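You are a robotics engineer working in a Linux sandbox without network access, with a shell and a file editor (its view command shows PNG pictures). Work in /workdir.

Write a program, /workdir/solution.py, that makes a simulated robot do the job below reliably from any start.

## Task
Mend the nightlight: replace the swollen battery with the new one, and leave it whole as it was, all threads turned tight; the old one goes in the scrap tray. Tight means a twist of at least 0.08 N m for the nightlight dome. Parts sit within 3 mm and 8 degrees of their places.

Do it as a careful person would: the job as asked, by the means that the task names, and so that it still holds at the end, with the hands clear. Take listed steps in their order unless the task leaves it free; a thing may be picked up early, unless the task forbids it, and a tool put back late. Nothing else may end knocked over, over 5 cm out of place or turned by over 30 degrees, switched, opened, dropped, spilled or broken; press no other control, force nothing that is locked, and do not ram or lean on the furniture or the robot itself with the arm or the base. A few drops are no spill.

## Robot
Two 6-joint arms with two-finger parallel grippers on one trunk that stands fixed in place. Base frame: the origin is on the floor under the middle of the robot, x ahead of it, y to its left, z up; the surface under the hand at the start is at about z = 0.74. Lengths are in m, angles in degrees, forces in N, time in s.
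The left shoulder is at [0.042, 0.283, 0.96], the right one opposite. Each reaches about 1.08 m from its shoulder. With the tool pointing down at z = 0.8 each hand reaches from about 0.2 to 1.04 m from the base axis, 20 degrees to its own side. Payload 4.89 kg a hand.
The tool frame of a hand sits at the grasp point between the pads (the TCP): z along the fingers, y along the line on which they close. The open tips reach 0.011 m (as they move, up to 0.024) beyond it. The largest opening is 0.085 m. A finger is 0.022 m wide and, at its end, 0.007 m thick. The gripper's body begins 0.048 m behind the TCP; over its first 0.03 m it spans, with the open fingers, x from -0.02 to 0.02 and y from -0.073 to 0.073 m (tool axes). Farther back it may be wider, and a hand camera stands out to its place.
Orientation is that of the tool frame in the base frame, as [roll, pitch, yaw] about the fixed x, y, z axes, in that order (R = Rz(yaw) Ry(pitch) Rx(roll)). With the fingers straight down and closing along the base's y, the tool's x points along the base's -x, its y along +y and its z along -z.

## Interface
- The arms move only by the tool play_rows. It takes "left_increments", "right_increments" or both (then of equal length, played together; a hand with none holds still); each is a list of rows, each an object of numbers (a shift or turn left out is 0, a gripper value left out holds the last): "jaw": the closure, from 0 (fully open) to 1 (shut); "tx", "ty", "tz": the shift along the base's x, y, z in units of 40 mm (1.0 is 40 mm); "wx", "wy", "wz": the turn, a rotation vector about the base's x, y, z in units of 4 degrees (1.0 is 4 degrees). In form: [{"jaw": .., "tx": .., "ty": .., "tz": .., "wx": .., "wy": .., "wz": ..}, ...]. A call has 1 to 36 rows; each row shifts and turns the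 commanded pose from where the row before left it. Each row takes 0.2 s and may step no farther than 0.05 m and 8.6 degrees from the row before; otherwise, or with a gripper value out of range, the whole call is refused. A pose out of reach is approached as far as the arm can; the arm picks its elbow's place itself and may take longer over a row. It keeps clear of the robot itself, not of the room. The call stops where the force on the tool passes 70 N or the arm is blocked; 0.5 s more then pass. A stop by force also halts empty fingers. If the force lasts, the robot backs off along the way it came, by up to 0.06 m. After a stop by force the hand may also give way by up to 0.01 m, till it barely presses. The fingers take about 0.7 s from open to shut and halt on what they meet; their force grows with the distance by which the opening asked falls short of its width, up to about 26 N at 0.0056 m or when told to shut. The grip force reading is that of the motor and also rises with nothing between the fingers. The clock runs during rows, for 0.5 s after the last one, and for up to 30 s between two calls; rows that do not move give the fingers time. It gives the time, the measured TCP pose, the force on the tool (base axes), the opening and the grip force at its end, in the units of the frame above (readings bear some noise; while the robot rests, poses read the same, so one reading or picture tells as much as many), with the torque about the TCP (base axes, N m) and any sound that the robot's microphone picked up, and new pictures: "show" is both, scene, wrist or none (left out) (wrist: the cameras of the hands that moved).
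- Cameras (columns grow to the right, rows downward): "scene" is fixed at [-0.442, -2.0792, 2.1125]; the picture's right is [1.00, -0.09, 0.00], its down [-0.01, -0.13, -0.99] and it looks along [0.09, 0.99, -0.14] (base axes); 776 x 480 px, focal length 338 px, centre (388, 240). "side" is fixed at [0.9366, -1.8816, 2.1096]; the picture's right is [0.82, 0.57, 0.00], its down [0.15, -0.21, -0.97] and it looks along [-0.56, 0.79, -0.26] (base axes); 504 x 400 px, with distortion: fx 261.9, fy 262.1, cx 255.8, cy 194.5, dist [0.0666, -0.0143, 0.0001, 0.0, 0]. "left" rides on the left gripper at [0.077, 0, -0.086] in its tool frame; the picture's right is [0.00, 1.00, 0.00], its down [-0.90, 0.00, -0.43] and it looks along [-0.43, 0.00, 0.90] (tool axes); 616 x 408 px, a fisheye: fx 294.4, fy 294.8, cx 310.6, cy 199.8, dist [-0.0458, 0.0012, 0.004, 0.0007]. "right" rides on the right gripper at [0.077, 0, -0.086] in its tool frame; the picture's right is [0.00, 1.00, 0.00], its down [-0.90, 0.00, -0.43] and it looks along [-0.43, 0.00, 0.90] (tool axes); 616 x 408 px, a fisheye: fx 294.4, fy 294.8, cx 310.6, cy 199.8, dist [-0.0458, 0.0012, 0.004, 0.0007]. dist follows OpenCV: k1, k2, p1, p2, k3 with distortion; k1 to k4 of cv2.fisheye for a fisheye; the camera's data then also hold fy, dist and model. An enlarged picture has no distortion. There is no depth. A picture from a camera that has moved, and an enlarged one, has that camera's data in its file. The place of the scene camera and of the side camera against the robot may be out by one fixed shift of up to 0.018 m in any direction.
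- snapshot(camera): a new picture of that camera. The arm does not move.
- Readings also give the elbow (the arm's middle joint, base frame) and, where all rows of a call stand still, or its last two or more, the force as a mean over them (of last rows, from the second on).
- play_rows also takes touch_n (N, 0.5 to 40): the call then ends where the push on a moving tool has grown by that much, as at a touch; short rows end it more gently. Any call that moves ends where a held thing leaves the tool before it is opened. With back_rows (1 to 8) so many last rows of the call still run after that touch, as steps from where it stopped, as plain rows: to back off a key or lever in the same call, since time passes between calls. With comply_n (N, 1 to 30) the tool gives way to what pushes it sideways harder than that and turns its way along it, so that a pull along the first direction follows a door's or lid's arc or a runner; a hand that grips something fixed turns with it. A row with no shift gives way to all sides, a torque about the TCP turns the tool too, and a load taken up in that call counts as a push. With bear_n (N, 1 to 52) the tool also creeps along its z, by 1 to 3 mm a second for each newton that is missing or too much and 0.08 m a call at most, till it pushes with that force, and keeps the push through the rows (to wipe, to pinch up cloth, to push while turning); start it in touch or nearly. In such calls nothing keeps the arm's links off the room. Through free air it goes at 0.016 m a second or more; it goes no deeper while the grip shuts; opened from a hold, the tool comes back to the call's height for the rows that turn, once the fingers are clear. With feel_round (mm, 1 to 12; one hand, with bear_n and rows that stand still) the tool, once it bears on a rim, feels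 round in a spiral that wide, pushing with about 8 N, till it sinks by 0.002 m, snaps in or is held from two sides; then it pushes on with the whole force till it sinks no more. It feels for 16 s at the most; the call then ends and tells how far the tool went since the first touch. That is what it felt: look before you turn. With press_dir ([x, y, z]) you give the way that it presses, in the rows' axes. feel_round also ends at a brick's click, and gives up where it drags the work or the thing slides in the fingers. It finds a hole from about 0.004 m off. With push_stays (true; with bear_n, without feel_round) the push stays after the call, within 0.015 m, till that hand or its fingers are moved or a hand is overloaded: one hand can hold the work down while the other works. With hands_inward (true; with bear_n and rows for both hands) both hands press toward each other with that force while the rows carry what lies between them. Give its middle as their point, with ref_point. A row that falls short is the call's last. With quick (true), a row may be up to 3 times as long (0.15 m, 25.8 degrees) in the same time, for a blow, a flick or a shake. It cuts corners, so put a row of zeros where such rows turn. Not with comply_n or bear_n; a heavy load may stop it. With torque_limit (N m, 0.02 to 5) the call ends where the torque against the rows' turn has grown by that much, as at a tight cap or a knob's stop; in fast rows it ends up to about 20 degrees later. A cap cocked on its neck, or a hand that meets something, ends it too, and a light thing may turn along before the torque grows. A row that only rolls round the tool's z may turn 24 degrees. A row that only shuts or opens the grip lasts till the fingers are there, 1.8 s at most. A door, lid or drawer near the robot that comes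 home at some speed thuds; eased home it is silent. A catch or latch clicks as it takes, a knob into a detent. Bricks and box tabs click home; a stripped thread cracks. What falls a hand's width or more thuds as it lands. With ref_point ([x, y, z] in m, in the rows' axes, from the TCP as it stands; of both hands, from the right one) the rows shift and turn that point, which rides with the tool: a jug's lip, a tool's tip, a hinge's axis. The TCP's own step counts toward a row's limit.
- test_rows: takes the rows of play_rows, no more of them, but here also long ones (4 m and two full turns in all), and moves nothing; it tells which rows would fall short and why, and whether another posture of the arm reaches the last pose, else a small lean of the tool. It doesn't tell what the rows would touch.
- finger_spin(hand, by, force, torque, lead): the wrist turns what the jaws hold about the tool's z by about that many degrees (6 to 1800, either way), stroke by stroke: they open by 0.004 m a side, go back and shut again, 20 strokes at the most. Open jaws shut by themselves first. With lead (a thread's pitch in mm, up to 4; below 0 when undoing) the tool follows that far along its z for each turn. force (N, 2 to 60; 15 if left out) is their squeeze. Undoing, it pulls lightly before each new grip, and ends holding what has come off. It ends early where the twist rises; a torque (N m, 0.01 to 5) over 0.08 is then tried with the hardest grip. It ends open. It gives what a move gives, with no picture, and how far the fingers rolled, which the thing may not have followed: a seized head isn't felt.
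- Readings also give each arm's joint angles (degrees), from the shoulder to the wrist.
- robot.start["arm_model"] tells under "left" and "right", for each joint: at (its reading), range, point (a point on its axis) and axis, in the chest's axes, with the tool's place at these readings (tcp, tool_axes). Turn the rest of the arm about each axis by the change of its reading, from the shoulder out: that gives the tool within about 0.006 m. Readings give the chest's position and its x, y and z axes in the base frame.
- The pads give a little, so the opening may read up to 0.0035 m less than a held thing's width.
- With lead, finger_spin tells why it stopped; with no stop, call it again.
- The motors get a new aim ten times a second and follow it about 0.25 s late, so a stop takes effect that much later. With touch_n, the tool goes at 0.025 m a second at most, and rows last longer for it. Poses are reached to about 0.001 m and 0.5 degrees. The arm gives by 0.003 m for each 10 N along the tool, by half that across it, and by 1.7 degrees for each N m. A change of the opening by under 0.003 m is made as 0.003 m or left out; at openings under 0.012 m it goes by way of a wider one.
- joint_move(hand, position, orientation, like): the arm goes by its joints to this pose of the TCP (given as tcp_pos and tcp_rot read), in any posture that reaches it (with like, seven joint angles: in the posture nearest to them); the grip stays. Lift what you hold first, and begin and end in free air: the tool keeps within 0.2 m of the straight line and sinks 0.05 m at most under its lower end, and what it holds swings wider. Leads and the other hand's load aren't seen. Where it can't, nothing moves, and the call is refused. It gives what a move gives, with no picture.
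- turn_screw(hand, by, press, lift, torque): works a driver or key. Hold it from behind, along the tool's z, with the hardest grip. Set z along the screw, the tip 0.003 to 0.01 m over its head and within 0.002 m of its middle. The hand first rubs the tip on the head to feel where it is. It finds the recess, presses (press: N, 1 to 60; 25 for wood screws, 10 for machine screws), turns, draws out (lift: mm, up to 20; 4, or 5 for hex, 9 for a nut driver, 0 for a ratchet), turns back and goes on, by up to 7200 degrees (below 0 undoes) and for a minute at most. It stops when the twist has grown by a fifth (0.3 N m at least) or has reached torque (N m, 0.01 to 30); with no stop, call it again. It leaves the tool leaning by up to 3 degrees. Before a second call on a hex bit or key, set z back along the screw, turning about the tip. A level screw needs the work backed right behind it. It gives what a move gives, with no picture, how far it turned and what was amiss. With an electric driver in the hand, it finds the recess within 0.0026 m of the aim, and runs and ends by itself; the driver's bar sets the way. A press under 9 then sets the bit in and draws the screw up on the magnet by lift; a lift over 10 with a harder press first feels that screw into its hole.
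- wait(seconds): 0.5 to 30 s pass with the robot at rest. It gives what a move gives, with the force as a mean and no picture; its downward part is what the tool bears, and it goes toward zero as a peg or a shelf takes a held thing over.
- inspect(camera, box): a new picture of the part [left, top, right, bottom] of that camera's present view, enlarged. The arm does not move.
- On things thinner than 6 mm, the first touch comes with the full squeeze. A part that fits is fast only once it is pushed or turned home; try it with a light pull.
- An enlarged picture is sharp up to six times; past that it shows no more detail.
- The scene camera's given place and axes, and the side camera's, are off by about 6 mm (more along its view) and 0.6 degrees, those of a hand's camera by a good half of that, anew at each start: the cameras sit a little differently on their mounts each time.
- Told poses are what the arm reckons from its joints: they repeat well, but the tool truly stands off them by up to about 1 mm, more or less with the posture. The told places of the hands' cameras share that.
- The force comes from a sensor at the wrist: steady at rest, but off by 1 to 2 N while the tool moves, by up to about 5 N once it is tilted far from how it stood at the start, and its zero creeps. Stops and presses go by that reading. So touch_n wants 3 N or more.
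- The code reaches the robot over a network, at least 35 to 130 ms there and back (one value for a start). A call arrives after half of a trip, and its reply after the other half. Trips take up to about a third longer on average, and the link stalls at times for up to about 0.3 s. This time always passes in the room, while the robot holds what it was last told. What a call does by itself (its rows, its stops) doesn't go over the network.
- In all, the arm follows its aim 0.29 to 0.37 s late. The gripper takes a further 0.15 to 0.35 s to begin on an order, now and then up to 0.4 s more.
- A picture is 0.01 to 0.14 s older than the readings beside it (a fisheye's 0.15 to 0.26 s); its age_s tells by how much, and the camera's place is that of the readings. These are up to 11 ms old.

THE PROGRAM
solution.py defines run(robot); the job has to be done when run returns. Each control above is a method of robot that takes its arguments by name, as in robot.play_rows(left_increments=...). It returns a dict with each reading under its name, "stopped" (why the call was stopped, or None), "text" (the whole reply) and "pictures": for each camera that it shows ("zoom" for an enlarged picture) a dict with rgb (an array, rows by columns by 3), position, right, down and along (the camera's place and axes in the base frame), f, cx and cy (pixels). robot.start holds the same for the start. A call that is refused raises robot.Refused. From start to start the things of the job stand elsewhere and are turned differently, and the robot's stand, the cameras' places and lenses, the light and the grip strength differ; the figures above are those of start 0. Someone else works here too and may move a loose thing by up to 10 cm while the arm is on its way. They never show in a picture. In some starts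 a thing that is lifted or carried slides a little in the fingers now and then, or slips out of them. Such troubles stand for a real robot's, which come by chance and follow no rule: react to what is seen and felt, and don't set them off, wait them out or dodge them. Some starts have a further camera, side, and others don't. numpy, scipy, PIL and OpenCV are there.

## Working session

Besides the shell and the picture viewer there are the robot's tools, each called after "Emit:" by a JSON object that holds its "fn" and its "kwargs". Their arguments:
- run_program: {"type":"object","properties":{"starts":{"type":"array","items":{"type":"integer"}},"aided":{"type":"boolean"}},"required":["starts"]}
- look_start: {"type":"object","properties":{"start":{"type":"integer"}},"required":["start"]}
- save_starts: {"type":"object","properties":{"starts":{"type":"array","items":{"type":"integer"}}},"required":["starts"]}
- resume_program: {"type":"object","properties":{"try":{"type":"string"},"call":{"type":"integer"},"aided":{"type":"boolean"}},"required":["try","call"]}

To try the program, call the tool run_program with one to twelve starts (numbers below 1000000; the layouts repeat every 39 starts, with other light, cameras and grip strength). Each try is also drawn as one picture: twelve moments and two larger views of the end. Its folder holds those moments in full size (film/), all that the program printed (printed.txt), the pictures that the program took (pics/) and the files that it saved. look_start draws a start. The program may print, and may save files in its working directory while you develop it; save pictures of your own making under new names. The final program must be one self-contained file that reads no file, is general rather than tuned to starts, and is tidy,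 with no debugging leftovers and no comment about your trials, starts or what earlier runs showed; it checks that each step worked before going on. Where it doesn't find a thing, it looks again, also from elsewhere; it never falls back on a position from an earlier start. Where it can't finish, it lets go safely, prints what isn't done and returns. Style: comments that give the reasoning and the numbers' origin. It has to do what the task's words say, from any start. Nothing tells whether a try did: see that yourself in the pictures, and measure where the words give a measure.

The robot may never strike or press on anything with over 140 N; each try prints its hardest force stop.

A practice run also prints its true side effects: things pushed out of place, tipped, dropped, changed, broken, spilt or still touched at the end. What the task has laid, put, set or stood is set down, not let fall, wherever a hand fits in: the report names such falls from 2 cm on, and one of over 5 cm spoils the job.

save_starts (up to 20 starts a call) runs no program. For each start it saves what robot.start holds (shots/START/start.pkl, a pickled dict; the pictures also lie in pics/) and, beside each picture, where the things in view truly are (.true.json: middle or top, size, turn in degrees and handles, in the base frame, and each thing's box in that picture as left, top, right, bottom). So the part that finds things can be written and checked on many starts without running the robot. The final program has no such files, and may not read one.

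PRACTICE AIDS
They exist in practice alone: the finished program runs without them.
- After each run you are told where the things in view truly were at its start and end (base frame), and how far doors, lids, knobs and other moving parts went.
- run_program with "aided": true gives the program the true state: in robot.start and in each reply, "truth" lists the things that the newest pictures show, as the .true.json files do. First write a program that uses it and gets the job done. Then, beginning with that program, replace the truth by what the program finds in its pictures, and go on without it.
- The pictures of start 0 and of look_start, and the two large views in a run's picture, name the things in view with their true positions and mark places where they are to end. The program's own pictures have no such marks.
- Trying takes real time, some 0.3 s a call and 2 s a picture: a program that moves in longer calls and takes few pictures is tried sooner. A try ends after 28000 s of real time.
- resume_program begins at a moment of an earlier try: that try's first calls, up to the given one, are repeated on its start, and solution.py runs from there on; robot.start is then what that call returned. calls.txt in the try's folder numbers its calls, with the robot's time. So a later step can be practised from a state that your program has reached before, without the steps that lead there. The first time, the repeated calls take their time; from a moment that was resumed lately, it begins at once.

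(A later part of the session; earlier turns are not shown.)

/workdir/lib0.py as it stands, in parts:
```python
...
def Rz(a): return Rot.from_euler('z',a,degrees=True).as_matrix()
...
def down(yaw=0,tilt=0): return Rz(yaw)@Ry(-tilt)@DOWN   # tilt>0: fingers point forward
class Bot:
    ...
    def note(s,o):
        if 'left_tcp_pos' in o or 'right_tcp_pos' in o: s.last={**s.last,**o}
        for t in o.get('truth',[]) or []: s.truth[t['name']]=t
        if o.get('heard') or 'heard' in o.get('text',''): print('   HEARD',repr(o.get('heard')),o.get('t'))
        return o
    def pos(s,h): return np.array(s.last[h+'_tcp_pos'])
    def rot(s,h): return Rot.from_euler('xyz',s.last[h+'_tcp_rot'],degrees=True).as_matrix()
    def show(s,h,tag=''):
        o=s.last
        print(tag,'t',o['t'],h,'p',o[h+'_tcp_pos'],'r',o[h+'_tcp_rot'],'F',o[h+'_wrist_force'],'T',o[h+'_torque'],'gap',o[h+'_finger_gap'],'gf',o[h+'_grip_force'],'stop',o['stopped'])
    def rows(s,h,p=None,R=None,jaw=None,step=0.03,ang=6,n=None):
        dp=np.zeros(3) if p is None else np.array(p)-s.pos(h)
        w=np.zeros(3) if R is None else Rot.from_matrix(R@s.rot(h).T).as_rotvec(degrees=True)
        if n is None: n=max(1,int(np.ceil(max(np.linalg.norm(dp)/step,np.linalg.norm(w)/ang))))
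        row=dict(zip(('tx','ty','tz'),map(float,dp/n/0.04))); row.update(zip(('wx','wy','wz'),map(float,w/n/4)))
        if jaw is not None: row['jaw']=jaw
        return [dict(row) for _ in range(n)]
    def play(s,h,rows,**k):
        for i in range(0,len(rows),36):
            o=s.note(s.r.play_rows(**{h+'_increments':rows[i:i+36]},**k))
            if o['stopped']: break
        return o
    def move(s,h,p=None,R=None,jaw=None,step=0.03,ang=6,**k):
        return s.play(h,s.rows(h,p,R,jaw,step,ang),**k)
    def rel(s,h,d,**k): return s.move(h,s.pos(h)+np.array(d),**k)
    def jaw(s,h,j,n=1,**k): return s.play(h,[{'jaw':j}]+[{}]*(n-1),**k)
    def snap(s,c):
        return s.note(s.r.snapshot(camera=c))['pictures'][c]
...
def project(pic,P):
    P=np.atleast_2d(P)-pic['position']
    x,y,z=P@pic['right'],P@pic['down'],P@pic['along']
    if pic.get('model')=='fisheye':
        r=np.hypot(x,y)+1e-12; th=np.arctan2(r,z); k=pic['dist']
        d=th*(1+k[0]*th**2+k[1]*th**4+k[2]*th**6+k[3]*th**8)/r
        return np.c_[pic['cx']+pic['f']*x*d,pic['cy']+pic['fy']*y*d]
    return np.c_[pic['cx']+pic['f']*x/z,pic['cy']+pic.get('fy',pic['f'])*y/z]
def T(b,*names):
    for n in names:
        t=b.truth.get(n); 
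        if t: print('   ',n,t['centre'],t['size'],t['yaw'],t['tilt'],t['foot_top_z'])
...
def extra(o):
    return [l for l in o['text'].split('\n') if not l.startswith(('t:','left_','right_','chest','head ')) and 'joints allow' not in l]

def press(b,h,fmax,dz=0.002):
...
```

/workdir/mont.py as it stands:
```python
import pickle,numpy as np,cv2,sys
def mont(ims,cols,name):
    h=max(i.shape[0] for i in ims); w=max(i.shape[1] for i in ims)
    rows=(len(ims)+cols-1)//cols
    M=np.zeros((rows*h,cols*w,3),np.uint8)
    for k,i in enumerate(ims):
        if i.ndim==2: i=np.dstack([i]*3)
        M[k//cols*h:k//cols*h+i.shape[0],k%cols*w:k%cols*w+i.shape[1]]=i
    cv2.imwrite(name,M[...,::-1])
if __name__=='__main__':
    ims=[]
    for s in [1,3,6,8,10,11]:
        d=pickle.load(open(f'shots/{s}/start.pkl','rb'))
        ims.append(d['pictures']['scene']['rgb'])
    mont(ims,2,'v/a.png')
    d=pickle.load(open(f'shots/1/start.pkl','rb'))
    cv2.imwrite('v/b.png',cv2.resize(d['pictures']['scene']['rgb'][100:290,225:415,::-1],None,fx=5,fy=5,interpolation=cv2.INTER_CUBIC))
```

Emit:
{"fn": "resume_program", "kwargs": {"try": "runs/012_start0", "call": 249, "aided": true}}

```text
start 0: the program ran to its end; ended at 406 s after 41 calls; force stops 0; side effects: lamp base is still touched; lamp dome is still touched; picture: runs/013_start0/film.png
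truly, at the start (base frame, m): nightlight base middle [0.814, -0.039, 0.782], turned -108.0 degrees; prism lens middle [0.824, -0.042, 0.851], turned -108.0 degrees; new battery middle [0.817, 0.286, 0.753], turned -87.0 degrees; light board middle [0.824, -0.042, 0.83], turned -108.0 degrees; nightlight dome middle [0.824, -0.042, 0.842], turned -108.0 degrees; lamp scrap top [0.802, -0.331, 0.744], turned -62.0 degrees; scrap tray middle [0.802, -0.331, 0.746], turned -62.0 degrees; spares tray middle [0.817, 0.286, 0.746], turned -87.0 degrees
truly, at the end (base frame, m): nightlight base middle [0.813, -0.04, 0.783], turned -109.0 degrees; prism lens middle [0.823, -0.044, 0.851], turned -78.0 degrees; new battery middle [0.824, -0.044, 0.802], turned -109.0 degrees; light board middle [0.824, -0.044, 0.83], turned -109.0 degrees; nightlight dome middle [0.824, -0.044, 0.842], turned -109.0 degrees; swollen battery middle [0.802, -0.331, 0.753], turned -108.0 degrees; lamp scrap top [0.802, -0.331, 0.744], turned -62.0 degrees; nightlight leaflet middle [1.023, 0.124, 0.873], turned -89.0 degrees; spares tray middle [0.817, 0.286, 0.746], turned -87.0 degrees; scrap tray middle [0.802, -0.331, 0.746], turned -62.0 degrees
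['fingers rolled: 352.0', 'strokes: 4', 'stopped: the twist at the wrist rose to the torque asked for']
 t 377.9 right p [0.8241, -0.0426, 0.9063] r [179.6, 0.6, 131.4] F [-0.4, -0.2, 0.5] T [0.05, -0.04, 0.0] gap 0.0475 gf 0.1 stop the twist at the wrist rose to the torque asked for
['stopped', 'text', 't', 'chest position', 'chest axes', 'fingers rolled', 'strokes', 'truth', 'pictures']
    nightlight dome [0.824, -0.042, 0.842] [0.108, 0.108, 0.119] -108.0 0 [0.782, 0.901]
    nightlight base [0.814, -0.039, 0.783] [0.108, 0.13, 0.085] -108.0 0 [0.74, 0.825]
[17.3, 55.7, 0.0, 42.0, 98.2, 90.4, 65.9]
130.2:0.33/1.8 128.2:0.41/0.5 126.4:0.5/0.8 124.7:0.58/0.3 122.7:0.68/0.7 [-109.0,-109.0] 120.4:0.52/0.2 118.6:0.51/1.4 116.2:0.47/0.8 114.5:0.46/0.2 112.5:0.43/0.8 [-109.0,-109.0] 110.1:0.37/0.7 108.0:0.36/0.9 106.2:0.4/1.2 104.3:0.5/0.8 102.7:0.57/1.0 [-109.0,-109.0] 100.6:0.64/0.7 98.3:0.54/1.3 96.6:0.52/1.7 94.6:0.51/1.1 92.3:0.44/1.0 [-109.0,-109.0] 90.4:0.44/0.2 88.3:0.42/0.4 86.0:0.29/0.8 84.2:0.35/0.7 82.4:0.46/0.3 [-109.0,-109.0] 80.6:0.53/1.3 78.5:0.62/1.1 76.3:0.55/0.3 74.5:0.54/0.5 72.2:0.51/0.4 [-109.0,-109.0]
    nightlight dome [0.824, -0.044, 0.842] [0.108, 0.108, 0.119] -109.0 0 [0.782, 0.901]
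    nightlight base [0.813, -0.04, 0.783] [0.108, 0.13, 0.085] -109.0 0 [0.74, 0.825]
```

```bash
cd /workdir; cat > ortho.py <<'E'
import pickle,numpy as np,cv2
from lib0 import project
from mont import mont
def ortho(p,z,x0,x1,y0,y1,res):
    xs=np.arange(x1,x0,-res); ys=np.arange(y1,y0,-res)
    X,Y=np.meshgrid(xs,ys,indexing='ij')
    uv=project(p,np.c_[X.ravel(),Y.ravel(),np.full(X.size,z)]).reshape(*X.shape,2).astype(np.float32)
    return cv2.remap(p['rgb'],uv[...,0],uv[...,1],cv2.INTER_LINEAR)
if __name__=='__main__':
    ims=[]
    for s in range(39):
        d=pickle.load(open(f'shots/{s}/start.pkl','rb'))
        a=ortho(d['pictures']['left'],0.74,0.4,1.1,0,0.9,0.005); b=ortho(d['pictures']['right'],0.74,0.4,1.1,-0.9,0,0.005)
        im=np.hstack([a,b]).copy()
        for x in (0.5,0.6): im[int((1.1-x)/0.005),::4]=(0,255,0)
        for y in (-0.6,0,0.6): im[::4,int((0.9-y)/0.005)]=(0,255,0)
        cv2.putText(im,str(s),(2,14),0,0.5,(255,255,0),1); ims.append(im)
    mont(ims,5,'v/a.png')
E
python3 ortho.py
```

```text
(no output)
```

View /workdir/v/a.png

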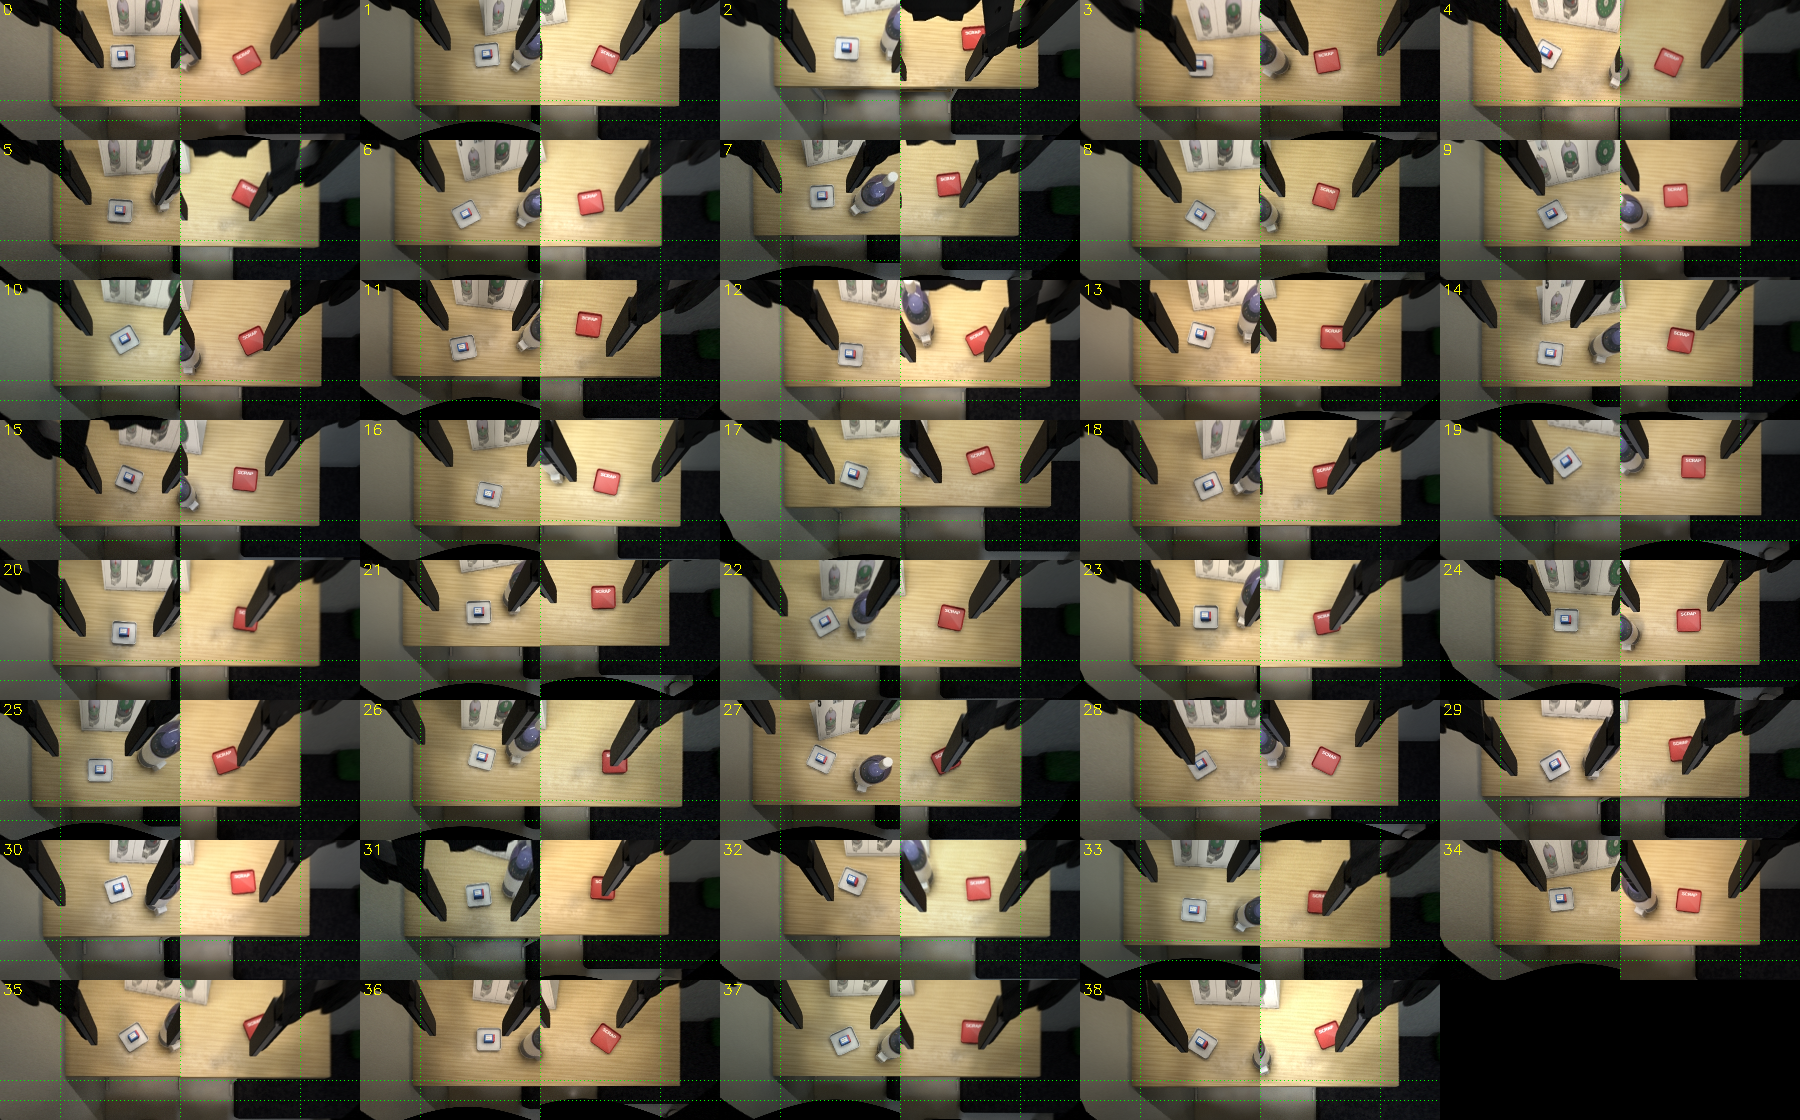

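```bash
cd /workdir; cat >> lib0.py <<'E'
def settle(b,h,p,R,n=3,verbose=False):
    for i in range(n):
        o=b.play(h,b.rows(h,p,R)+[{}]*2)
        e=b.pos(h)-p; w=Rot.from_matrix(b.rot(h)@R.T).as_rotvec(degrees=True)
        if verbose: print('   err',np.round(e*1000,1),np.round(w,1))
        if np.abs(e[:2]).max()<0.00025 and np.abs(w).max()<0.25: break
def probe(b,h,c,R,z0,z1,offs,fn=6):
    for dx,dy,da in offs:
        R2=Rz(da)@R
        p=np.r_[c[:2]+R[:2,:2]@[dx*1e-3,dy*1e-3],z0]
        settle(b,h,p,R2)
        o=b.move(h,[p[0],p[1],z1],touch_n=fn,step=0.001)
        o=b.play(h,[{'tz':-0.001/0.04}]*2+[{}]*2)
        print((dx,dy,da),'z',o[h+'_tcp_pos'][2],'dxy',np.round(R[:2,:2].T@(b.pos(h)-p)[:2]*1000,1),'F',np.round(R.T@o[h+'_wrist_force'],0))
        b.move(h,p+[0,0,0.003],step=0.003)
E
cat > e1.py <<'E'
def run(robot):
    b=Bot(robot)
    b.note(robot.wait(seconds=0.5))
    D=np.array([0.8227,-0.0423,0])
    G=np.array([D[0],D[1],0.766])+Rz(-18)@[-0.071,0,0]
    R=down(-18,35)
    b.move('left',[D[0],D[1],0.83]); press(b,'left',22)
    b.jaw('left',0.35); b.rel('left',[0,0,0.06]); b.move('left',[0.68,0.05,0.9],down(-18))
    b.move('left',G-R[:,2]*0.05,R,jaw=0.15); b.move('left',G,R,touch_n=6);b.jaw('left',1); b.show('left')
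    b.move('right',[0.931,-0.19,0.83],down(-18),jaw=0.5); settle(b,'right',np.array([0.931,-0.19,0.79]),down(-18),4,True); b.move('right',[0.931,-0.19,0.7675],touch_n=4); b.jaw('right',1)
    b.rel('right',[0,0,0.1]); b.move('right',[D[0],D[1],0.87],down(-18)); b.snap('right'); T(b,'light board','nightlight base','new battery'); b.show('right')
    settle(b,'right',np.array([D[0],D[1],0.86]),down(-18),4,True)
    probe(b,'right',D,down(-18),0.856,0.842,[(0,0,0),(1,0,0),(2,0,0),(3,0,0),(-1,0,0),(-2,0,0),(-3,0,0),(0,1,0),(0,2,0),(0,-1,0),(0,-2,0),(0,0,2),(0,0,-2),(0,0,4)])
    b.snap('right'); T(b,'light board','nightlight base'); b.show('right')
E
cat lib0.py e1.py > solution.py
```

```text
(no output)
```

Emit:
{"fn": "resume_program", "kwargs": {"try": "runs/009_start0", "call": 124, "aided": true}}

```text
start 0: the program ran to its end; ended at 367 s after 114 calls; force stops 0; side effects: lamp base is still touched; lamp board is still touched; picture: runs/014_start0/film.png
truly, at the start (base frame, m): nightlight base middle [0.814, -0.039, 0.782], turned -108.0 degrees; prism lens middle [0.824, -0.042, 0.851], turned -108.0 degrees; new battery middle [0.817, 0.286, 0.753], turned -87.0 degrees; light board middle [0.824, -0.042, 0.83], turned -108.0 degrees; nightlight dome middle [0.824, -0.042, 0.842], turned -108.0 degrees; lamp scrap top [0.802, -0.331, 0.744], turned -62.0 degrees; scrap tray middle [0.802, -0.331, 0.746], turned -62.0 degrees; spares tray middle [0.817, 0.286, 0.746], turned -87.0 degrees
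truly, at the end (base frame, m): nightlight base middle [0.812, -0.039, 0.783], turned -108.0 degrees; prism lens middle [0.812, -0.19, 0.756], turned -1.0 degrees; new battery middle [0.823, -0.043, 0.802], turned -108.0 degrees; light board middle [0.823, -0.042, 0.843], turned -105.0 degrees; nightlight dome middle [0.68, -0.25, 0.799], turned -107.0 degrees; swollen battery middle [0.802, -0.331, 0.753], turned -108.0 degrees; lamp scrap top [0.802, -0.331, 0.744], turned -62.0 degrees; nightlight leaflet middle [1.023, 0.124, 0.873], turned -89.0 degrees; scrap tray middle [0.802, -0.331, 0.746], turned -62.0 degrees; spares tray middle [0.817, 0.286, 0.746], turned -87.0 degrees
   HEARD 'snap' 212.7
0.8276:1,0,1.0  | 0.8257:1,0,-0.5  | 0.8235:1,2,0.6  | 0.8211:1,2,0.9  | 0.8210:0,3,2.5  | 0.8208:-1,2,5.5  | 0.8208:-2,2,9.0  | 0.8207:-2,3,12.1  | 0.8207:-3,3,15.6  | 0.8206:-4,3,18.9  | 0.8200:-5,6,20.8 snap | 0.8200:-5,6,24.7 
relaxed t 214.8 left p [0.823, -0.0419, 0.82] r [180.0, 0.1, 72.1] F [0.3, 2.1, 1.2] T [0.14, 0.01, 0.03] gap 0.0338 gf 26.0 stop None
 t 227.3 left p [0.7549, -0.0207, 0.7654] r [179.9, 35.1, 162.0] F [2.0, 0.3, 1.6] T [0.13, 0.45, -0.02] gap 0.0439 gf 25.9 stop None
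   err [-0.2 -0.7  0.2] [ 0.3  0.3 -0. ]
   err [-0.1  0.4 -0.4] [-0.3 -0.1 -0. ]
   err [-0.1  0.3 -0.3] [ 0.3 -0.2  0. ]
   err [ 1.1 -0.5  1. ] [-0.2  0.4  0. ]
    light board [0.823, -0.043, 0.857] [0.088, 0.088, 0.028] -109.0 1 [0.842, 0.871]
    nightlight base [0.812, -0.039, 0.783] [0.108, 0.13, 0.085] -108.0 0 [0.74, 0.825]
    new battery [0.823, -0.043, 0.802] [0.05, 0.034, 0.018] -108.0 0 [0.793, 0.811]
 t 240.9 right p [0.8229, -0.0434, 0.8701] r [179.8, -0.1, 162.0] F [-1.0, -0.3, -0.5] T [0.05, -0.14, 0.0] gap 0.0241 gf 25.6 stop None
   err [-0.8  0.2 -0.3] [ 0.3  0.1 -0. ]
   err [ 0.3  0.3 -0.2] [-0.3 -0.3 -0. ]
   err [0.2 0.1 0.5] [-0.3  0.2  0. ]
   err [ 0.4  0.2 -0.3] [ 0.3  0.1 -0. ]
(0, 0, 0) z 0.8448 dxy [ 0.6 -0.2] F [ 0. -0. -3.]
(1, 0, 0) z 0.8448 dxy [-0.2 -0.8] F [-0. -0. -4.]
(2, 0, 0) z 0.8523 dxy [-0.1 -0.1] F [ 0. -0. -5.]
(3, 0, 0) z 0.8527 dxy [-0.2  0.1] F [ 1. -1. -4.]
(-1, 0, 0) z 0.8521 dxy [-0.6  0.3] F [ 1. -0. -4.]
(-2, 0, 0) z 0.8522 dxy [ 0.9 -0.2] F [ 0. -0. -4.]
(-3, 0, 0) z 0.8522 dxy [ 0.2 -0. ] F [-0.  0. -2.]
(0, 1, 0) z 0.8511 dxy [-0.  -0.4] F [ 1. -3. -3.]
(0, 2, 0) z 0.8522 dxy [ 0.5 -0.1] F [ 2. -2. -6.]
(0, -1, 0) z 0.8444 dxy [0.3 0.5] F [ 2. -2. -8.]
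(0, -2, 0) z 0.8515 dxy [0.1 0.8] F [-0.  2. -3.]
(0, 0, 2) z 0.8493 dxy [ 0.4 -0. ] F [ 0. -0. -0.]
(0, 0, -2) z 0.8521 dxy [0.6 0.1] F [ 1. -1. -4.]
(0, 0, 4) z 0.8522 dxy [ 0.5 -0.9] F [ 0.  0. -5.]
    light board [0.823, -0.042, 0.843] [0.088, 0.088, 0.028] -105.0 0 [0.829, 0.857]
    nightlight base [0.812, -0.039, 0.783] [0.108, 0.13, 0.085] -108.0 0 [0.74, 0.825]
 t 366.9 right p [0.8231, -0.0421, 0.8565] r [-180.0, 0.0, 166.3] F [-0.6, -0.5, -0.5] T [0.08, -0.09, -0.01] gap 0.0241 gf 26.0 stop None
```

```bash
cd /workdir; cat > e1.py <<'E'
def run(robot):
    b=Bot(robot)
    b.note(robot.wait(seconds=3)); h='right'
    p0=b.pos(h); R0=b.rot(h); off=np.zeros(3)
    def err(): return f"{np.round((b.pos(h)-p0-off)*1000,1)}{np.round(Rot.from_matrix(b.rot(h)@R0.T).as_rotvec(degrees=True)[:2],1)}"
    for d,n in (([0,0,0.03],2),([0.03,-0.05,0],3),([-0.03,0.05,0],3),([0,0,-0.02],4),([0.0005,0,0],1),([0.0005,0,0],1),([0,0.0005,0],1),([0,0.0005,0],1),([-0.001,-0.001,0],1),([0,0,-0.005],5),([0,0,0.005],5)):
        d=np.array(d); off+=d
        b.play(h,[dict(zip(('tx','ty','tz'),map(float,d/n/0.04)))]*n); s=[err()]
        for w in (0.5,1,3):
            b.note(robot.wait(seconds=w)); s.append(err())
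        print(d,' '.join(s))
    D=np.array([0.8229,-0.0423,0])
    for dx,dy,da in ((2,0,0),(-1.5,1.5,0),(0,-2.5,1),(1,1,3)):
        b.move(h,[D[0]+dx*1e-3,D[1]+dy*1e-3,0.856],down(-18+da)); b.move(h,[D[0]+dx*1e-3,D[1]+dy*1e-3,0.843],touch_n=3,step=0.001); z=b.pos(h)[2]; t=b.last['t']
        o=b.play(h,[{}]*4,bear_n=8,feel_round=4); print((dx,dy,da),z,extra(o),round(o['t']-t,1)); b.show(h)
        b.rel(h,[0,0,0.016],step=0.003)
    b.snap('right'); T(b,'light board','nightlight base'); b.show('right')
E
cat lib0.py e1.py > solution.py; tail -1 runs/014_start0/calls.txt
```

```text
238 366.9 s snapshot
```

Emit:
{"fn": "resume_program", "kwargs": {"try": "runs/014_start0", "call": 238, "aided": true}}

```text
start 0: the program ran to its end; ended at 489 s after 62 calls; force stops 0; side effects: lamp base is still touched; lamp board is still touched; picture: runs/015_start0/film.png
truly, at the start (base frame, m): nightlight base middle [0.814, -0.039, 0.782], turned -108.0 degrees; prism lens middle [0.824, -0.042, 0.851], turned -108.0 degrees; new battery middle [0.817, 0.286, 0.753], turned -87.0 degrees; light board middle [0.824, -0.042, 0.83], turned -108.0 degrees; nightlight dome middle [0.824, -0.042, 0.842], turned -108.0 degrees; lamp scrap top [0.802, -0.331, 0.744], turned -62.0 degrees; scrap tray middle [0.802, -0.331, 0.746], turned -62.0 degrees; spares tray middle [0.817, 0.286, 0.746], turned -87.0 degrees
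truly, at the end (base frame, m): nightlight base middle [0.812, -0.039, 0.783], turned -108.0 degrees; prism lens middle [0.812, -0.19, 0.756], turned -1.0 degrees; new battery middle [0.823, -0.042, 0.802], turned -108.0 degrees; light board middle [0.823, -0.042, 0.847], turned -108.0 degrees; nightlight dome middle [0.68, -0.25, 0.799], turned -107.0 degrees; swollen battery middle [0.802, -0.331, 0.753], turned -108.0 degrees; lamp scrap top [0.802, -0.331, 0.744], turned -62.0 degrees; nightlight leaflet middle [1.023, 0.124, 0.873], turned -89.0 degrees; scrap tray middle [0.802, -0.331, 0.746], turned -62.0 degrees; spares tray middle [0.817, 0.286, 0.746], turned -87.0 degrees
[0. 0.] [0.1 0.1 0.3][0. 0.] [0.2 0.1 0.3][0. 0.]
[ 0.     0.    -0.005] [0.3 0.  0.4][0. 0.] [0.3 0.1 0.6][0. 0.] [0.3 0.  0.6][0. 0.] [0.3 0.  0.6][0. 0.]
[0.    0.    0.005] [0.2 0.1 0.5][0. 0.] [0.2 0.1 0.4][0. 0.] [0.2 0.1 0.4][0. 0.] [0.2 0.1 0.4][0. 0.]
(2, 0, 0) 0.8523 ['the right tool went since the first touch: [-0.0035, -0.0009, -0.0078]', 'stopped in row 4 (right hand): it sank and bears again, or is held from two sides; the commanded pose is now the measured one'] 5.8
 t 459.5 right p [0.8221, -0.0429, 0.8444] r [-179.9, 0.1, 161.9] F [0.0, 0.3, 1.7] T [0.02, 0.0, -0.01] gap 0.0241 gf 25.3 stop stopped in row 4 (right hand): it sank and bears again, or is held from two sides; the commanded pose is now the measured one
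(-1.5, 1.5, 0) 0.8514 ['the right tool went since the first touch: [0.0003, -0.0006, -0.007]', 'stopped in row 4 (right hand): it sank and bears again, or is held from two sides; the commanded pose is now the measured one'] 2.5
 t 466.7 right p [0.822, -0.042, 0.8443] r [-180.0, 0.1, 162.0] F [0.2, -1.1, 0.8] T [0.02, -0.11, 0.06] gap 0.0241 gf 25.4 stop stopped in row 4 (right hand): it sank and bears again, or is held from two sides; the commanded pose is now the measured one
(0, -2.5, 1) 0.8521 ['the right tool went since the first touch: [-0.0006, 0.0018, -0.0077]', 'stopped in row 4 (right hand): it sank and bears again, or is held from two sides; the commanded pose is now the measured one'] 3.9
 t 475.4 right p [0.8221, -0.0431, 0.8443] r [179.9, 0.0, 162.9] F [-0.6, 0.3, 1.1] T [-0.02, -0.05, 0.01] gap 0.0241 gf 25.5 stop stopped in row 4 (right hand): it sank and bears again, or is held from two sides; the commanded pose is now the measured one
(1, 1, 3) 0.8522 ['the right tool went since the first touch: [-0.0019, -0.0001, -0.0077]', 'stopped in row 4 (right hand): it sank and bears again, or is held from two sides; the commanded pose is now the measured one'] 6.5
 t 486.7 right p [0.8226, -0.0416, 0.8444] r [-180.0, 0.3, 162.8] F [-2.0, -1.4, 2.2] T [0.11, -0.14, 0.02] gap 0.0241 gf 25.5 stop stopped in row 4 (right hand): it sank and bears again, or is held from two sides; the commanded pose is now the measured one
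    light board [0.823, -0.042, 0.847] [0.088, 0.088, 0.028] -108.0 0 [0.833, 0.862]
    nightlight base [0.812, -0.039, 0.783] [0.108, 0.13, 0.085] -108.0 0 [0.74, 0.825]
 t 488.6 right p [0.8231, -0.0417, 0.8602] r [-180.0, 0.4, 162.8] F [-1.0, -0.6, -0.1] T [0.09, -0.14, 0.0] gap 0.0241 gf 25.3 stop None
```

```bash
cd /workdir; head -10 runs/015_start0/printed.txt
```

```text
[0.   0.   0.03] [0.2 0.1 0.3][0. 0.] [0.3 0.1 0.5][0. 0.] [0.3 0.2 0.5][0. 0.] [0.3 0.1 0.6][0. 0.]
[ 0.03 -0.05  0.  ] [ 0.3 -0.1  0.6][ 0.1 -0. ] [0.3 0.1 0.3][0. 0.] [0.3 0.1 0.3][0. 0.] [0.3 0.1 0.3][0. 0.]
[-0.03  0.05  0.  ] [0.2 0.5 0.3][0. 0.] [0.  0.3 0.3][0. 0.] [0.  0.3 0.3][0. 0.] [0.  0.3 0.3][0. 0.]
[ 0.    0.   -0.02] [0.3 0.2 0.6][ 0.1 -0. ] [0.2 0.2 0.5][0. 0.] [0.2 0.2 0.5][0. 0.] [0.2 0.2 0.5][0. 0.]
[0.0005 0.     0.    ] [0.5 0.  0.3][0. 0.] [0.5 0.  0.5][0. 0.] [0.5 0.  0.5][0. 0.] [0.5 0.  0.5][0. 0.]
[0.0005 0.     0.    ] [0.  0.  0.5][0. 0.] [0.  0.  0.5][0. 0.] [0.  0.  0.5][0. 0.] [0.  0.  0.5][0. 0.]
[0.     0.0005 0.    ] [ 0.  -0.5  0.5][0. 0.] [ 0.  -0.5  0.5][0. 0.] [ 0.  -0.5  0.5][0. 0.] [ 0.  -0.5  0.5][0. 0.]
[0.     0.0005 0.    ] [0.2 0.2 0.4][0. 0.] [0.2 0.1 0.5][0. 0.] [0.2 0.1 0.5][0. 0.] [0.2 0.1 0.5][0. 0.]
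[-0.001 -0.001  0.   ] [0.2 0.1 0.5][ 0.1 -0. ] [0.1 0.1 0.3][0. 0.] [0.1 0.1 0.3][0. 0.] [0.2 0.1 0.3][0. 0.]
[ 0.     0.    -0.005] [0.3 0.  0.4][0. 0.] [0.3 0.1 0.6][0. 0.] [0.3 0.  0.6][0. 0.] [0.3 0.  0.6][0. 0.]
```

```bash
cd /workdir; cat > kin.py <<'E'
import pickle,json,glob,numpy as np
from scipy.spatial.transform import Rotation as Rot
from scipy.optimize import least_squares
from lib0 import down,Rz
d=pickle.load(open('shots/0/start.pkl','rb')); M=d['arm_model']
J=[0,1,3,4,5,6]
def fk(h,q):
    m=M[h]; R=np.eye(3); t=np.zeros(3); pts=[]
    for j,a in zip(J,q):
        P=np.array(m['point'][j]); A=np.array(m['axis'][j]); A=A/np.linalg.norm(A)
        pts.append(R@P+t)
        Q=Rot.from_rotvec(A*np.radians(a-m['at'][j])).as_matrix()
        t=t+R@(P-Q@P); R=R@Q
    o=np.array([0,0,0.96])
    return R@np.array(m['tcp'])+t+o, R@np.array(m['tool_axes']).T, np.array(pts)+o
def ik(h,p,R):
    m=M[h]; q0=np.array([10,45,70,110,90,0.]); rg=np.array(m['range'])[J]
    def f(q):
        a,b,_=fk(h,q); return np.r_[(a-p)*1000,Rot.from_matrix(b@R.T).as_rotvec(degrees=True)]
    r=least_squares(f,q0,bounds=(rg[:,0],rg[:,1])); return r.x,np.linalg.norm(r.fun)
def caps(h,p,R):
    q,e=ik(h,p,R); a,b,P=fk(h,q); z=b[:,2]
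    n=P[4]-P[3]; n/=np.linalg.norm(n); ax=P[5]-P[4]; ax/=np.linalg.norm(ax)
    return [(P[1],P[2]-n*0+n*0.127,0.06),(P[2],P[3],0.045),(P[3]-n*0.05,P[4],0.042),(P[4]-ax*0.05,P[5],0.042),(P[5]-z*0.055,a-z*0.1,0.042),(a-z*0.07+b[:,1]*0.055,a-z*0.07-b[:,1]*0.055,0.02),(a-z*0.086+b[:,0]*0.077,a-z*0.11,0.022)],q,e
def dist(A,B):
    best=(9,)
    s=np.linspace(0,1,12)[:,None]
    for i,(a0,a1,ra) in enumerate(A):
        for j,(b0,b1,rb) in enumerate(B):
            dd=np.linalg.norm((a0+s*(a1-a0))[:,None]-(b0+s*(b1-b0))[None],axis=2).min()-ra-rb
            if dd<best[0]: best=(round(dd,3),i,j)
    return best
def holder(c,yaw,tilt=35): return np.r_[c,0.766]+Rz(yaw)@[-0.071,0,0],down(yaw,tilt)
if __name__=='__main__':
    for s in range(39):
        T={}
        for f in glob.glob(f'shots/{s}/pics/*.true.json'):
            for t in json.load(open(f))['things']: T[t['name']]=t
        c=T['nightlight dome']['centre'][:2]; yaw=T['nightlight dome']['yaw']+90
        q,e=ik('left',*holder(c,yaw))
        if e>0.1 or q[2]<40 or abs(yaw)>42: print(s,c,yaw,np.round(q),round(e,1))
    for c in ([0.7,0.0],[0.8,0.0],[0.72,0.1],[0.72,-0.1]):
        for yaw in (-60,-45,-30,-15,0,15,30):
            A,q,e=caps('left',*holder(c,yaw))
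            print(c,yaw,[dist(A,caps('right',np.r_[c,z],down(y))[0]) for z,y in ((0.82,yaw+90),(0.843,yaw),(0.843,yaw+90),(0.905,yaw))])
E
python3 kin.py | sed 's/np.float64//g'
```

```text
7 [0.782, 0.185] -50.0 [ -6.  43. 107. 172.  62. -50.] 0.0
9 [0.706, -0.089] -43.0 [ 24.  48. 101. 183.  79. -16.] 0.0
11 [0.808, 0.055] -51.0 [  6.  49.  96. 171.  66. -39.] 0.0
15 [0.708, -0.034] 44.0 [ 40.  57.  70. 131. 125.  83.] 0.0
18 [0.78, 0.073] -60.0 [  3.  46.  99. 167.  61. -52.] 0.0
19 [0.885, -0.065] -46.0 [ 16.  60.  72. 163.  73. -25.] 0.0
36 [0.764, 0.058] 49.0 [ 33.  56.  73. 135. 125.  80.] 0.0
37 [0.757, 0.067] -43.0 [  8.  45. 108. 182.  71. -30.] 0.0
[0.7, 0.0] -60 [((0.023), 4, 5), ((0.025), 4, 6), ((0.035), 4, 5), ((0.06), 4, 6)]
[0.7, 0.0] -45 [((0.023), 4, 5), ((0.025), 4, 6), ((0.035), 4, 5), ((0.06), 4, 6)]
[0.7, 0.0] -30 [((0.023), 4, 5), ((0.025), 4, 6), ((0.035), 4, 5), ((0.06), 4, 6)]
[0.7, 0.0] -15 [((0.023), 4, 5), ((0.025), 4, 6), ((0.035), 4, 5), ((0.06), 4, 6)]
[0.7, 0.0] 0 [((0.023), 4, 5), ((0.025), 4, 6), ((0.035), 4, 5), ((0.06), 4, 6)]
[0.7, 0.0] 15 [((0.023), 4, 5), ((0.025), 4, 6), ((0.035), 4, 5), ((0.06), 4, 6)]
[0.7, 0.0] 30 [((0.023), 4, 5), ((0.025), 4, 6), ((0.035), 4, 5), ((0.06), 4, 6)]
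[0.8, 0.0] -60 [((0.023), 4, 5), ((0.025), 4, 6), ((0.035), 4, 5), ((0.06), 4, 6)]
[0.8, 0.0] -45 [((0.023), 4, 5), ((0.025), 4, 6), ((0.035), 4, 5), ((0.06), 4, 6)]
[0.8, 0.0] -30 [((0.023), 4, 5), ((0.025), 4, 6), ((0.035), 4, 5), ((0.06), 4, 6)]
[0.8, 0.0] -15 [((0.023), 4, 5), ((0.025), 4, 6), ((0.035), 4, 5), ((0.06), 4, 6)]
[0.8, 0.0] 0 [((0.023), 4, 5), ((0.025), 4, 6), ((0.035), 4, 5), ((0.06), 4, 6)]
[0.8, 0.0] 15 [((0.023), 4, 5), ((0.025), 4, 6), ((0.035), 4, 5), ((0.06), 4, 6)]
[0.8, 0.0] 30 [((0.023), 4, 5), ((0.025), 4, 6), ((0.035), 4, 5), ((0.06), 4, 6)]
[0.72, 0.1] -60 [((0.023), 4, 5), ((0.025), 4, 6), ((0.035), 4, 5), ((0.06), 4, 6)]
[0.72, 0.1] -45 [((0.023), 4, 5), ((0.025), 4, 6), ((0.035), 4, 5), ((0.06), 4, 6)]
[0.72, 0.1] -30 [((0.023), 4, 5), ((0.025), 4, 6), ((0.035), 4, 5), ((0.06), 4, 6)]
[0.72, 0.1] -15 [((0.023), 4, 5), ((0.025), 4, 6), ((0.035), 4, 5), ((0.06), 4, 6)]
[0.72, 0.1] 0 [((0.023), 4, 5), ((0.025), 4, 6), ((0.035), 4, 5), ((0.06), 4, 6)]
[0.72, 0.1] 15 [((0.023), 4, 5), ((0.025), 4, 6), ((0.035), 4, 5), ((0.06), 4, 6)]
[0.72, 0.1] 30 [((0.023), 4, 5), ((0.025), 4, 6), ((0.035), 4, 5), ((0.06), 4, 6)]
[0.72, -0.1] -60 [((0.023), 4, 5), ((0.025), 4, 6), ((0.035), 4, 5), ((0.06), 4, 6)]
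[0.72, -0.1] -45 [((0.023), 4, 5), ((0.025), 4, 6), ((0.035), 4, 5), ((0.06), 4, 6)]
[0.72, -0.1] -30 [((0.023), 4, 5), ((0.025), 4, 6), ((0.035), 4, 5), ((0.06), 4, 6)]
[0.72, -0.1] -15 [((0.023), 4, 5), ((0.025), 4, 6), ((0.035), 4, 5), ((0.06), 4, 6)]
[0.72, -0.1] 0 [((0.023), 4, 5), ((0.025), 4, 6), ((0.035), 4, 5), ((0.06), 4, 6)]
[0.72, -0.1] 15 [((0.023), 4, 5), ((0.025), 4, 6), ((0.035), 4, 5), ((0.06), 4, 6)]
[0.72, -0.1] 30 [((0.023), 4, 5), ((0.025), 4, 6), ((0.035), 4, 5), ((0.057), 2, 5)]
```

```bash
cd /workdir; cat > t1.py <<'E'
import pickle,numpy as np,cv2,json
from lib0 import *
from mont import mont
ims=[]
for f,tcp,rot in (('runs/004_start0/pics/003_zoom',[0.7196, 0.13, 1.0003],[-179.9, 34.8, -179.8]),):
    p=json.load(open(f+'.json')); p={k:np.array(v) for k,v in p.items()}; im=cv2.imread(f+'.png')[...,::-1]
    im=(255*(im/255.)**0.5).astype(np.uint8)
    R=Rot.from_euler('xyz',rot,degrees=True).as_matrix()
    im=cv2.resize(im,None,fx=2,fy=2,interpolation=cv2.INTER_CUBIC)
    for s in (1,-1):
        g=0.0853/2
        P=np.array([[0.011,s*(g+0.007),-0.026],[0.011,s*(g+0.007),0.011],[0.011,s*g,0.011],[-0.011,s*g,0.011],[-0.011,s*g,-0.026],[0.011,s*g,-0.026],[0.011,s*g,0.011]])
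        u=(project(p,P@R.T+tcp)+0.5)*2-0.5
        cv2.polylines(im,[np.round(u*16).astype(np.int32)],False,(255,0,0),1,cv2.LINE_AA,4)
    cv2.imwrite('v/a.png',im[660:1160,:,::-1])
E
python3 t1.py
```

```text
(no output)
```

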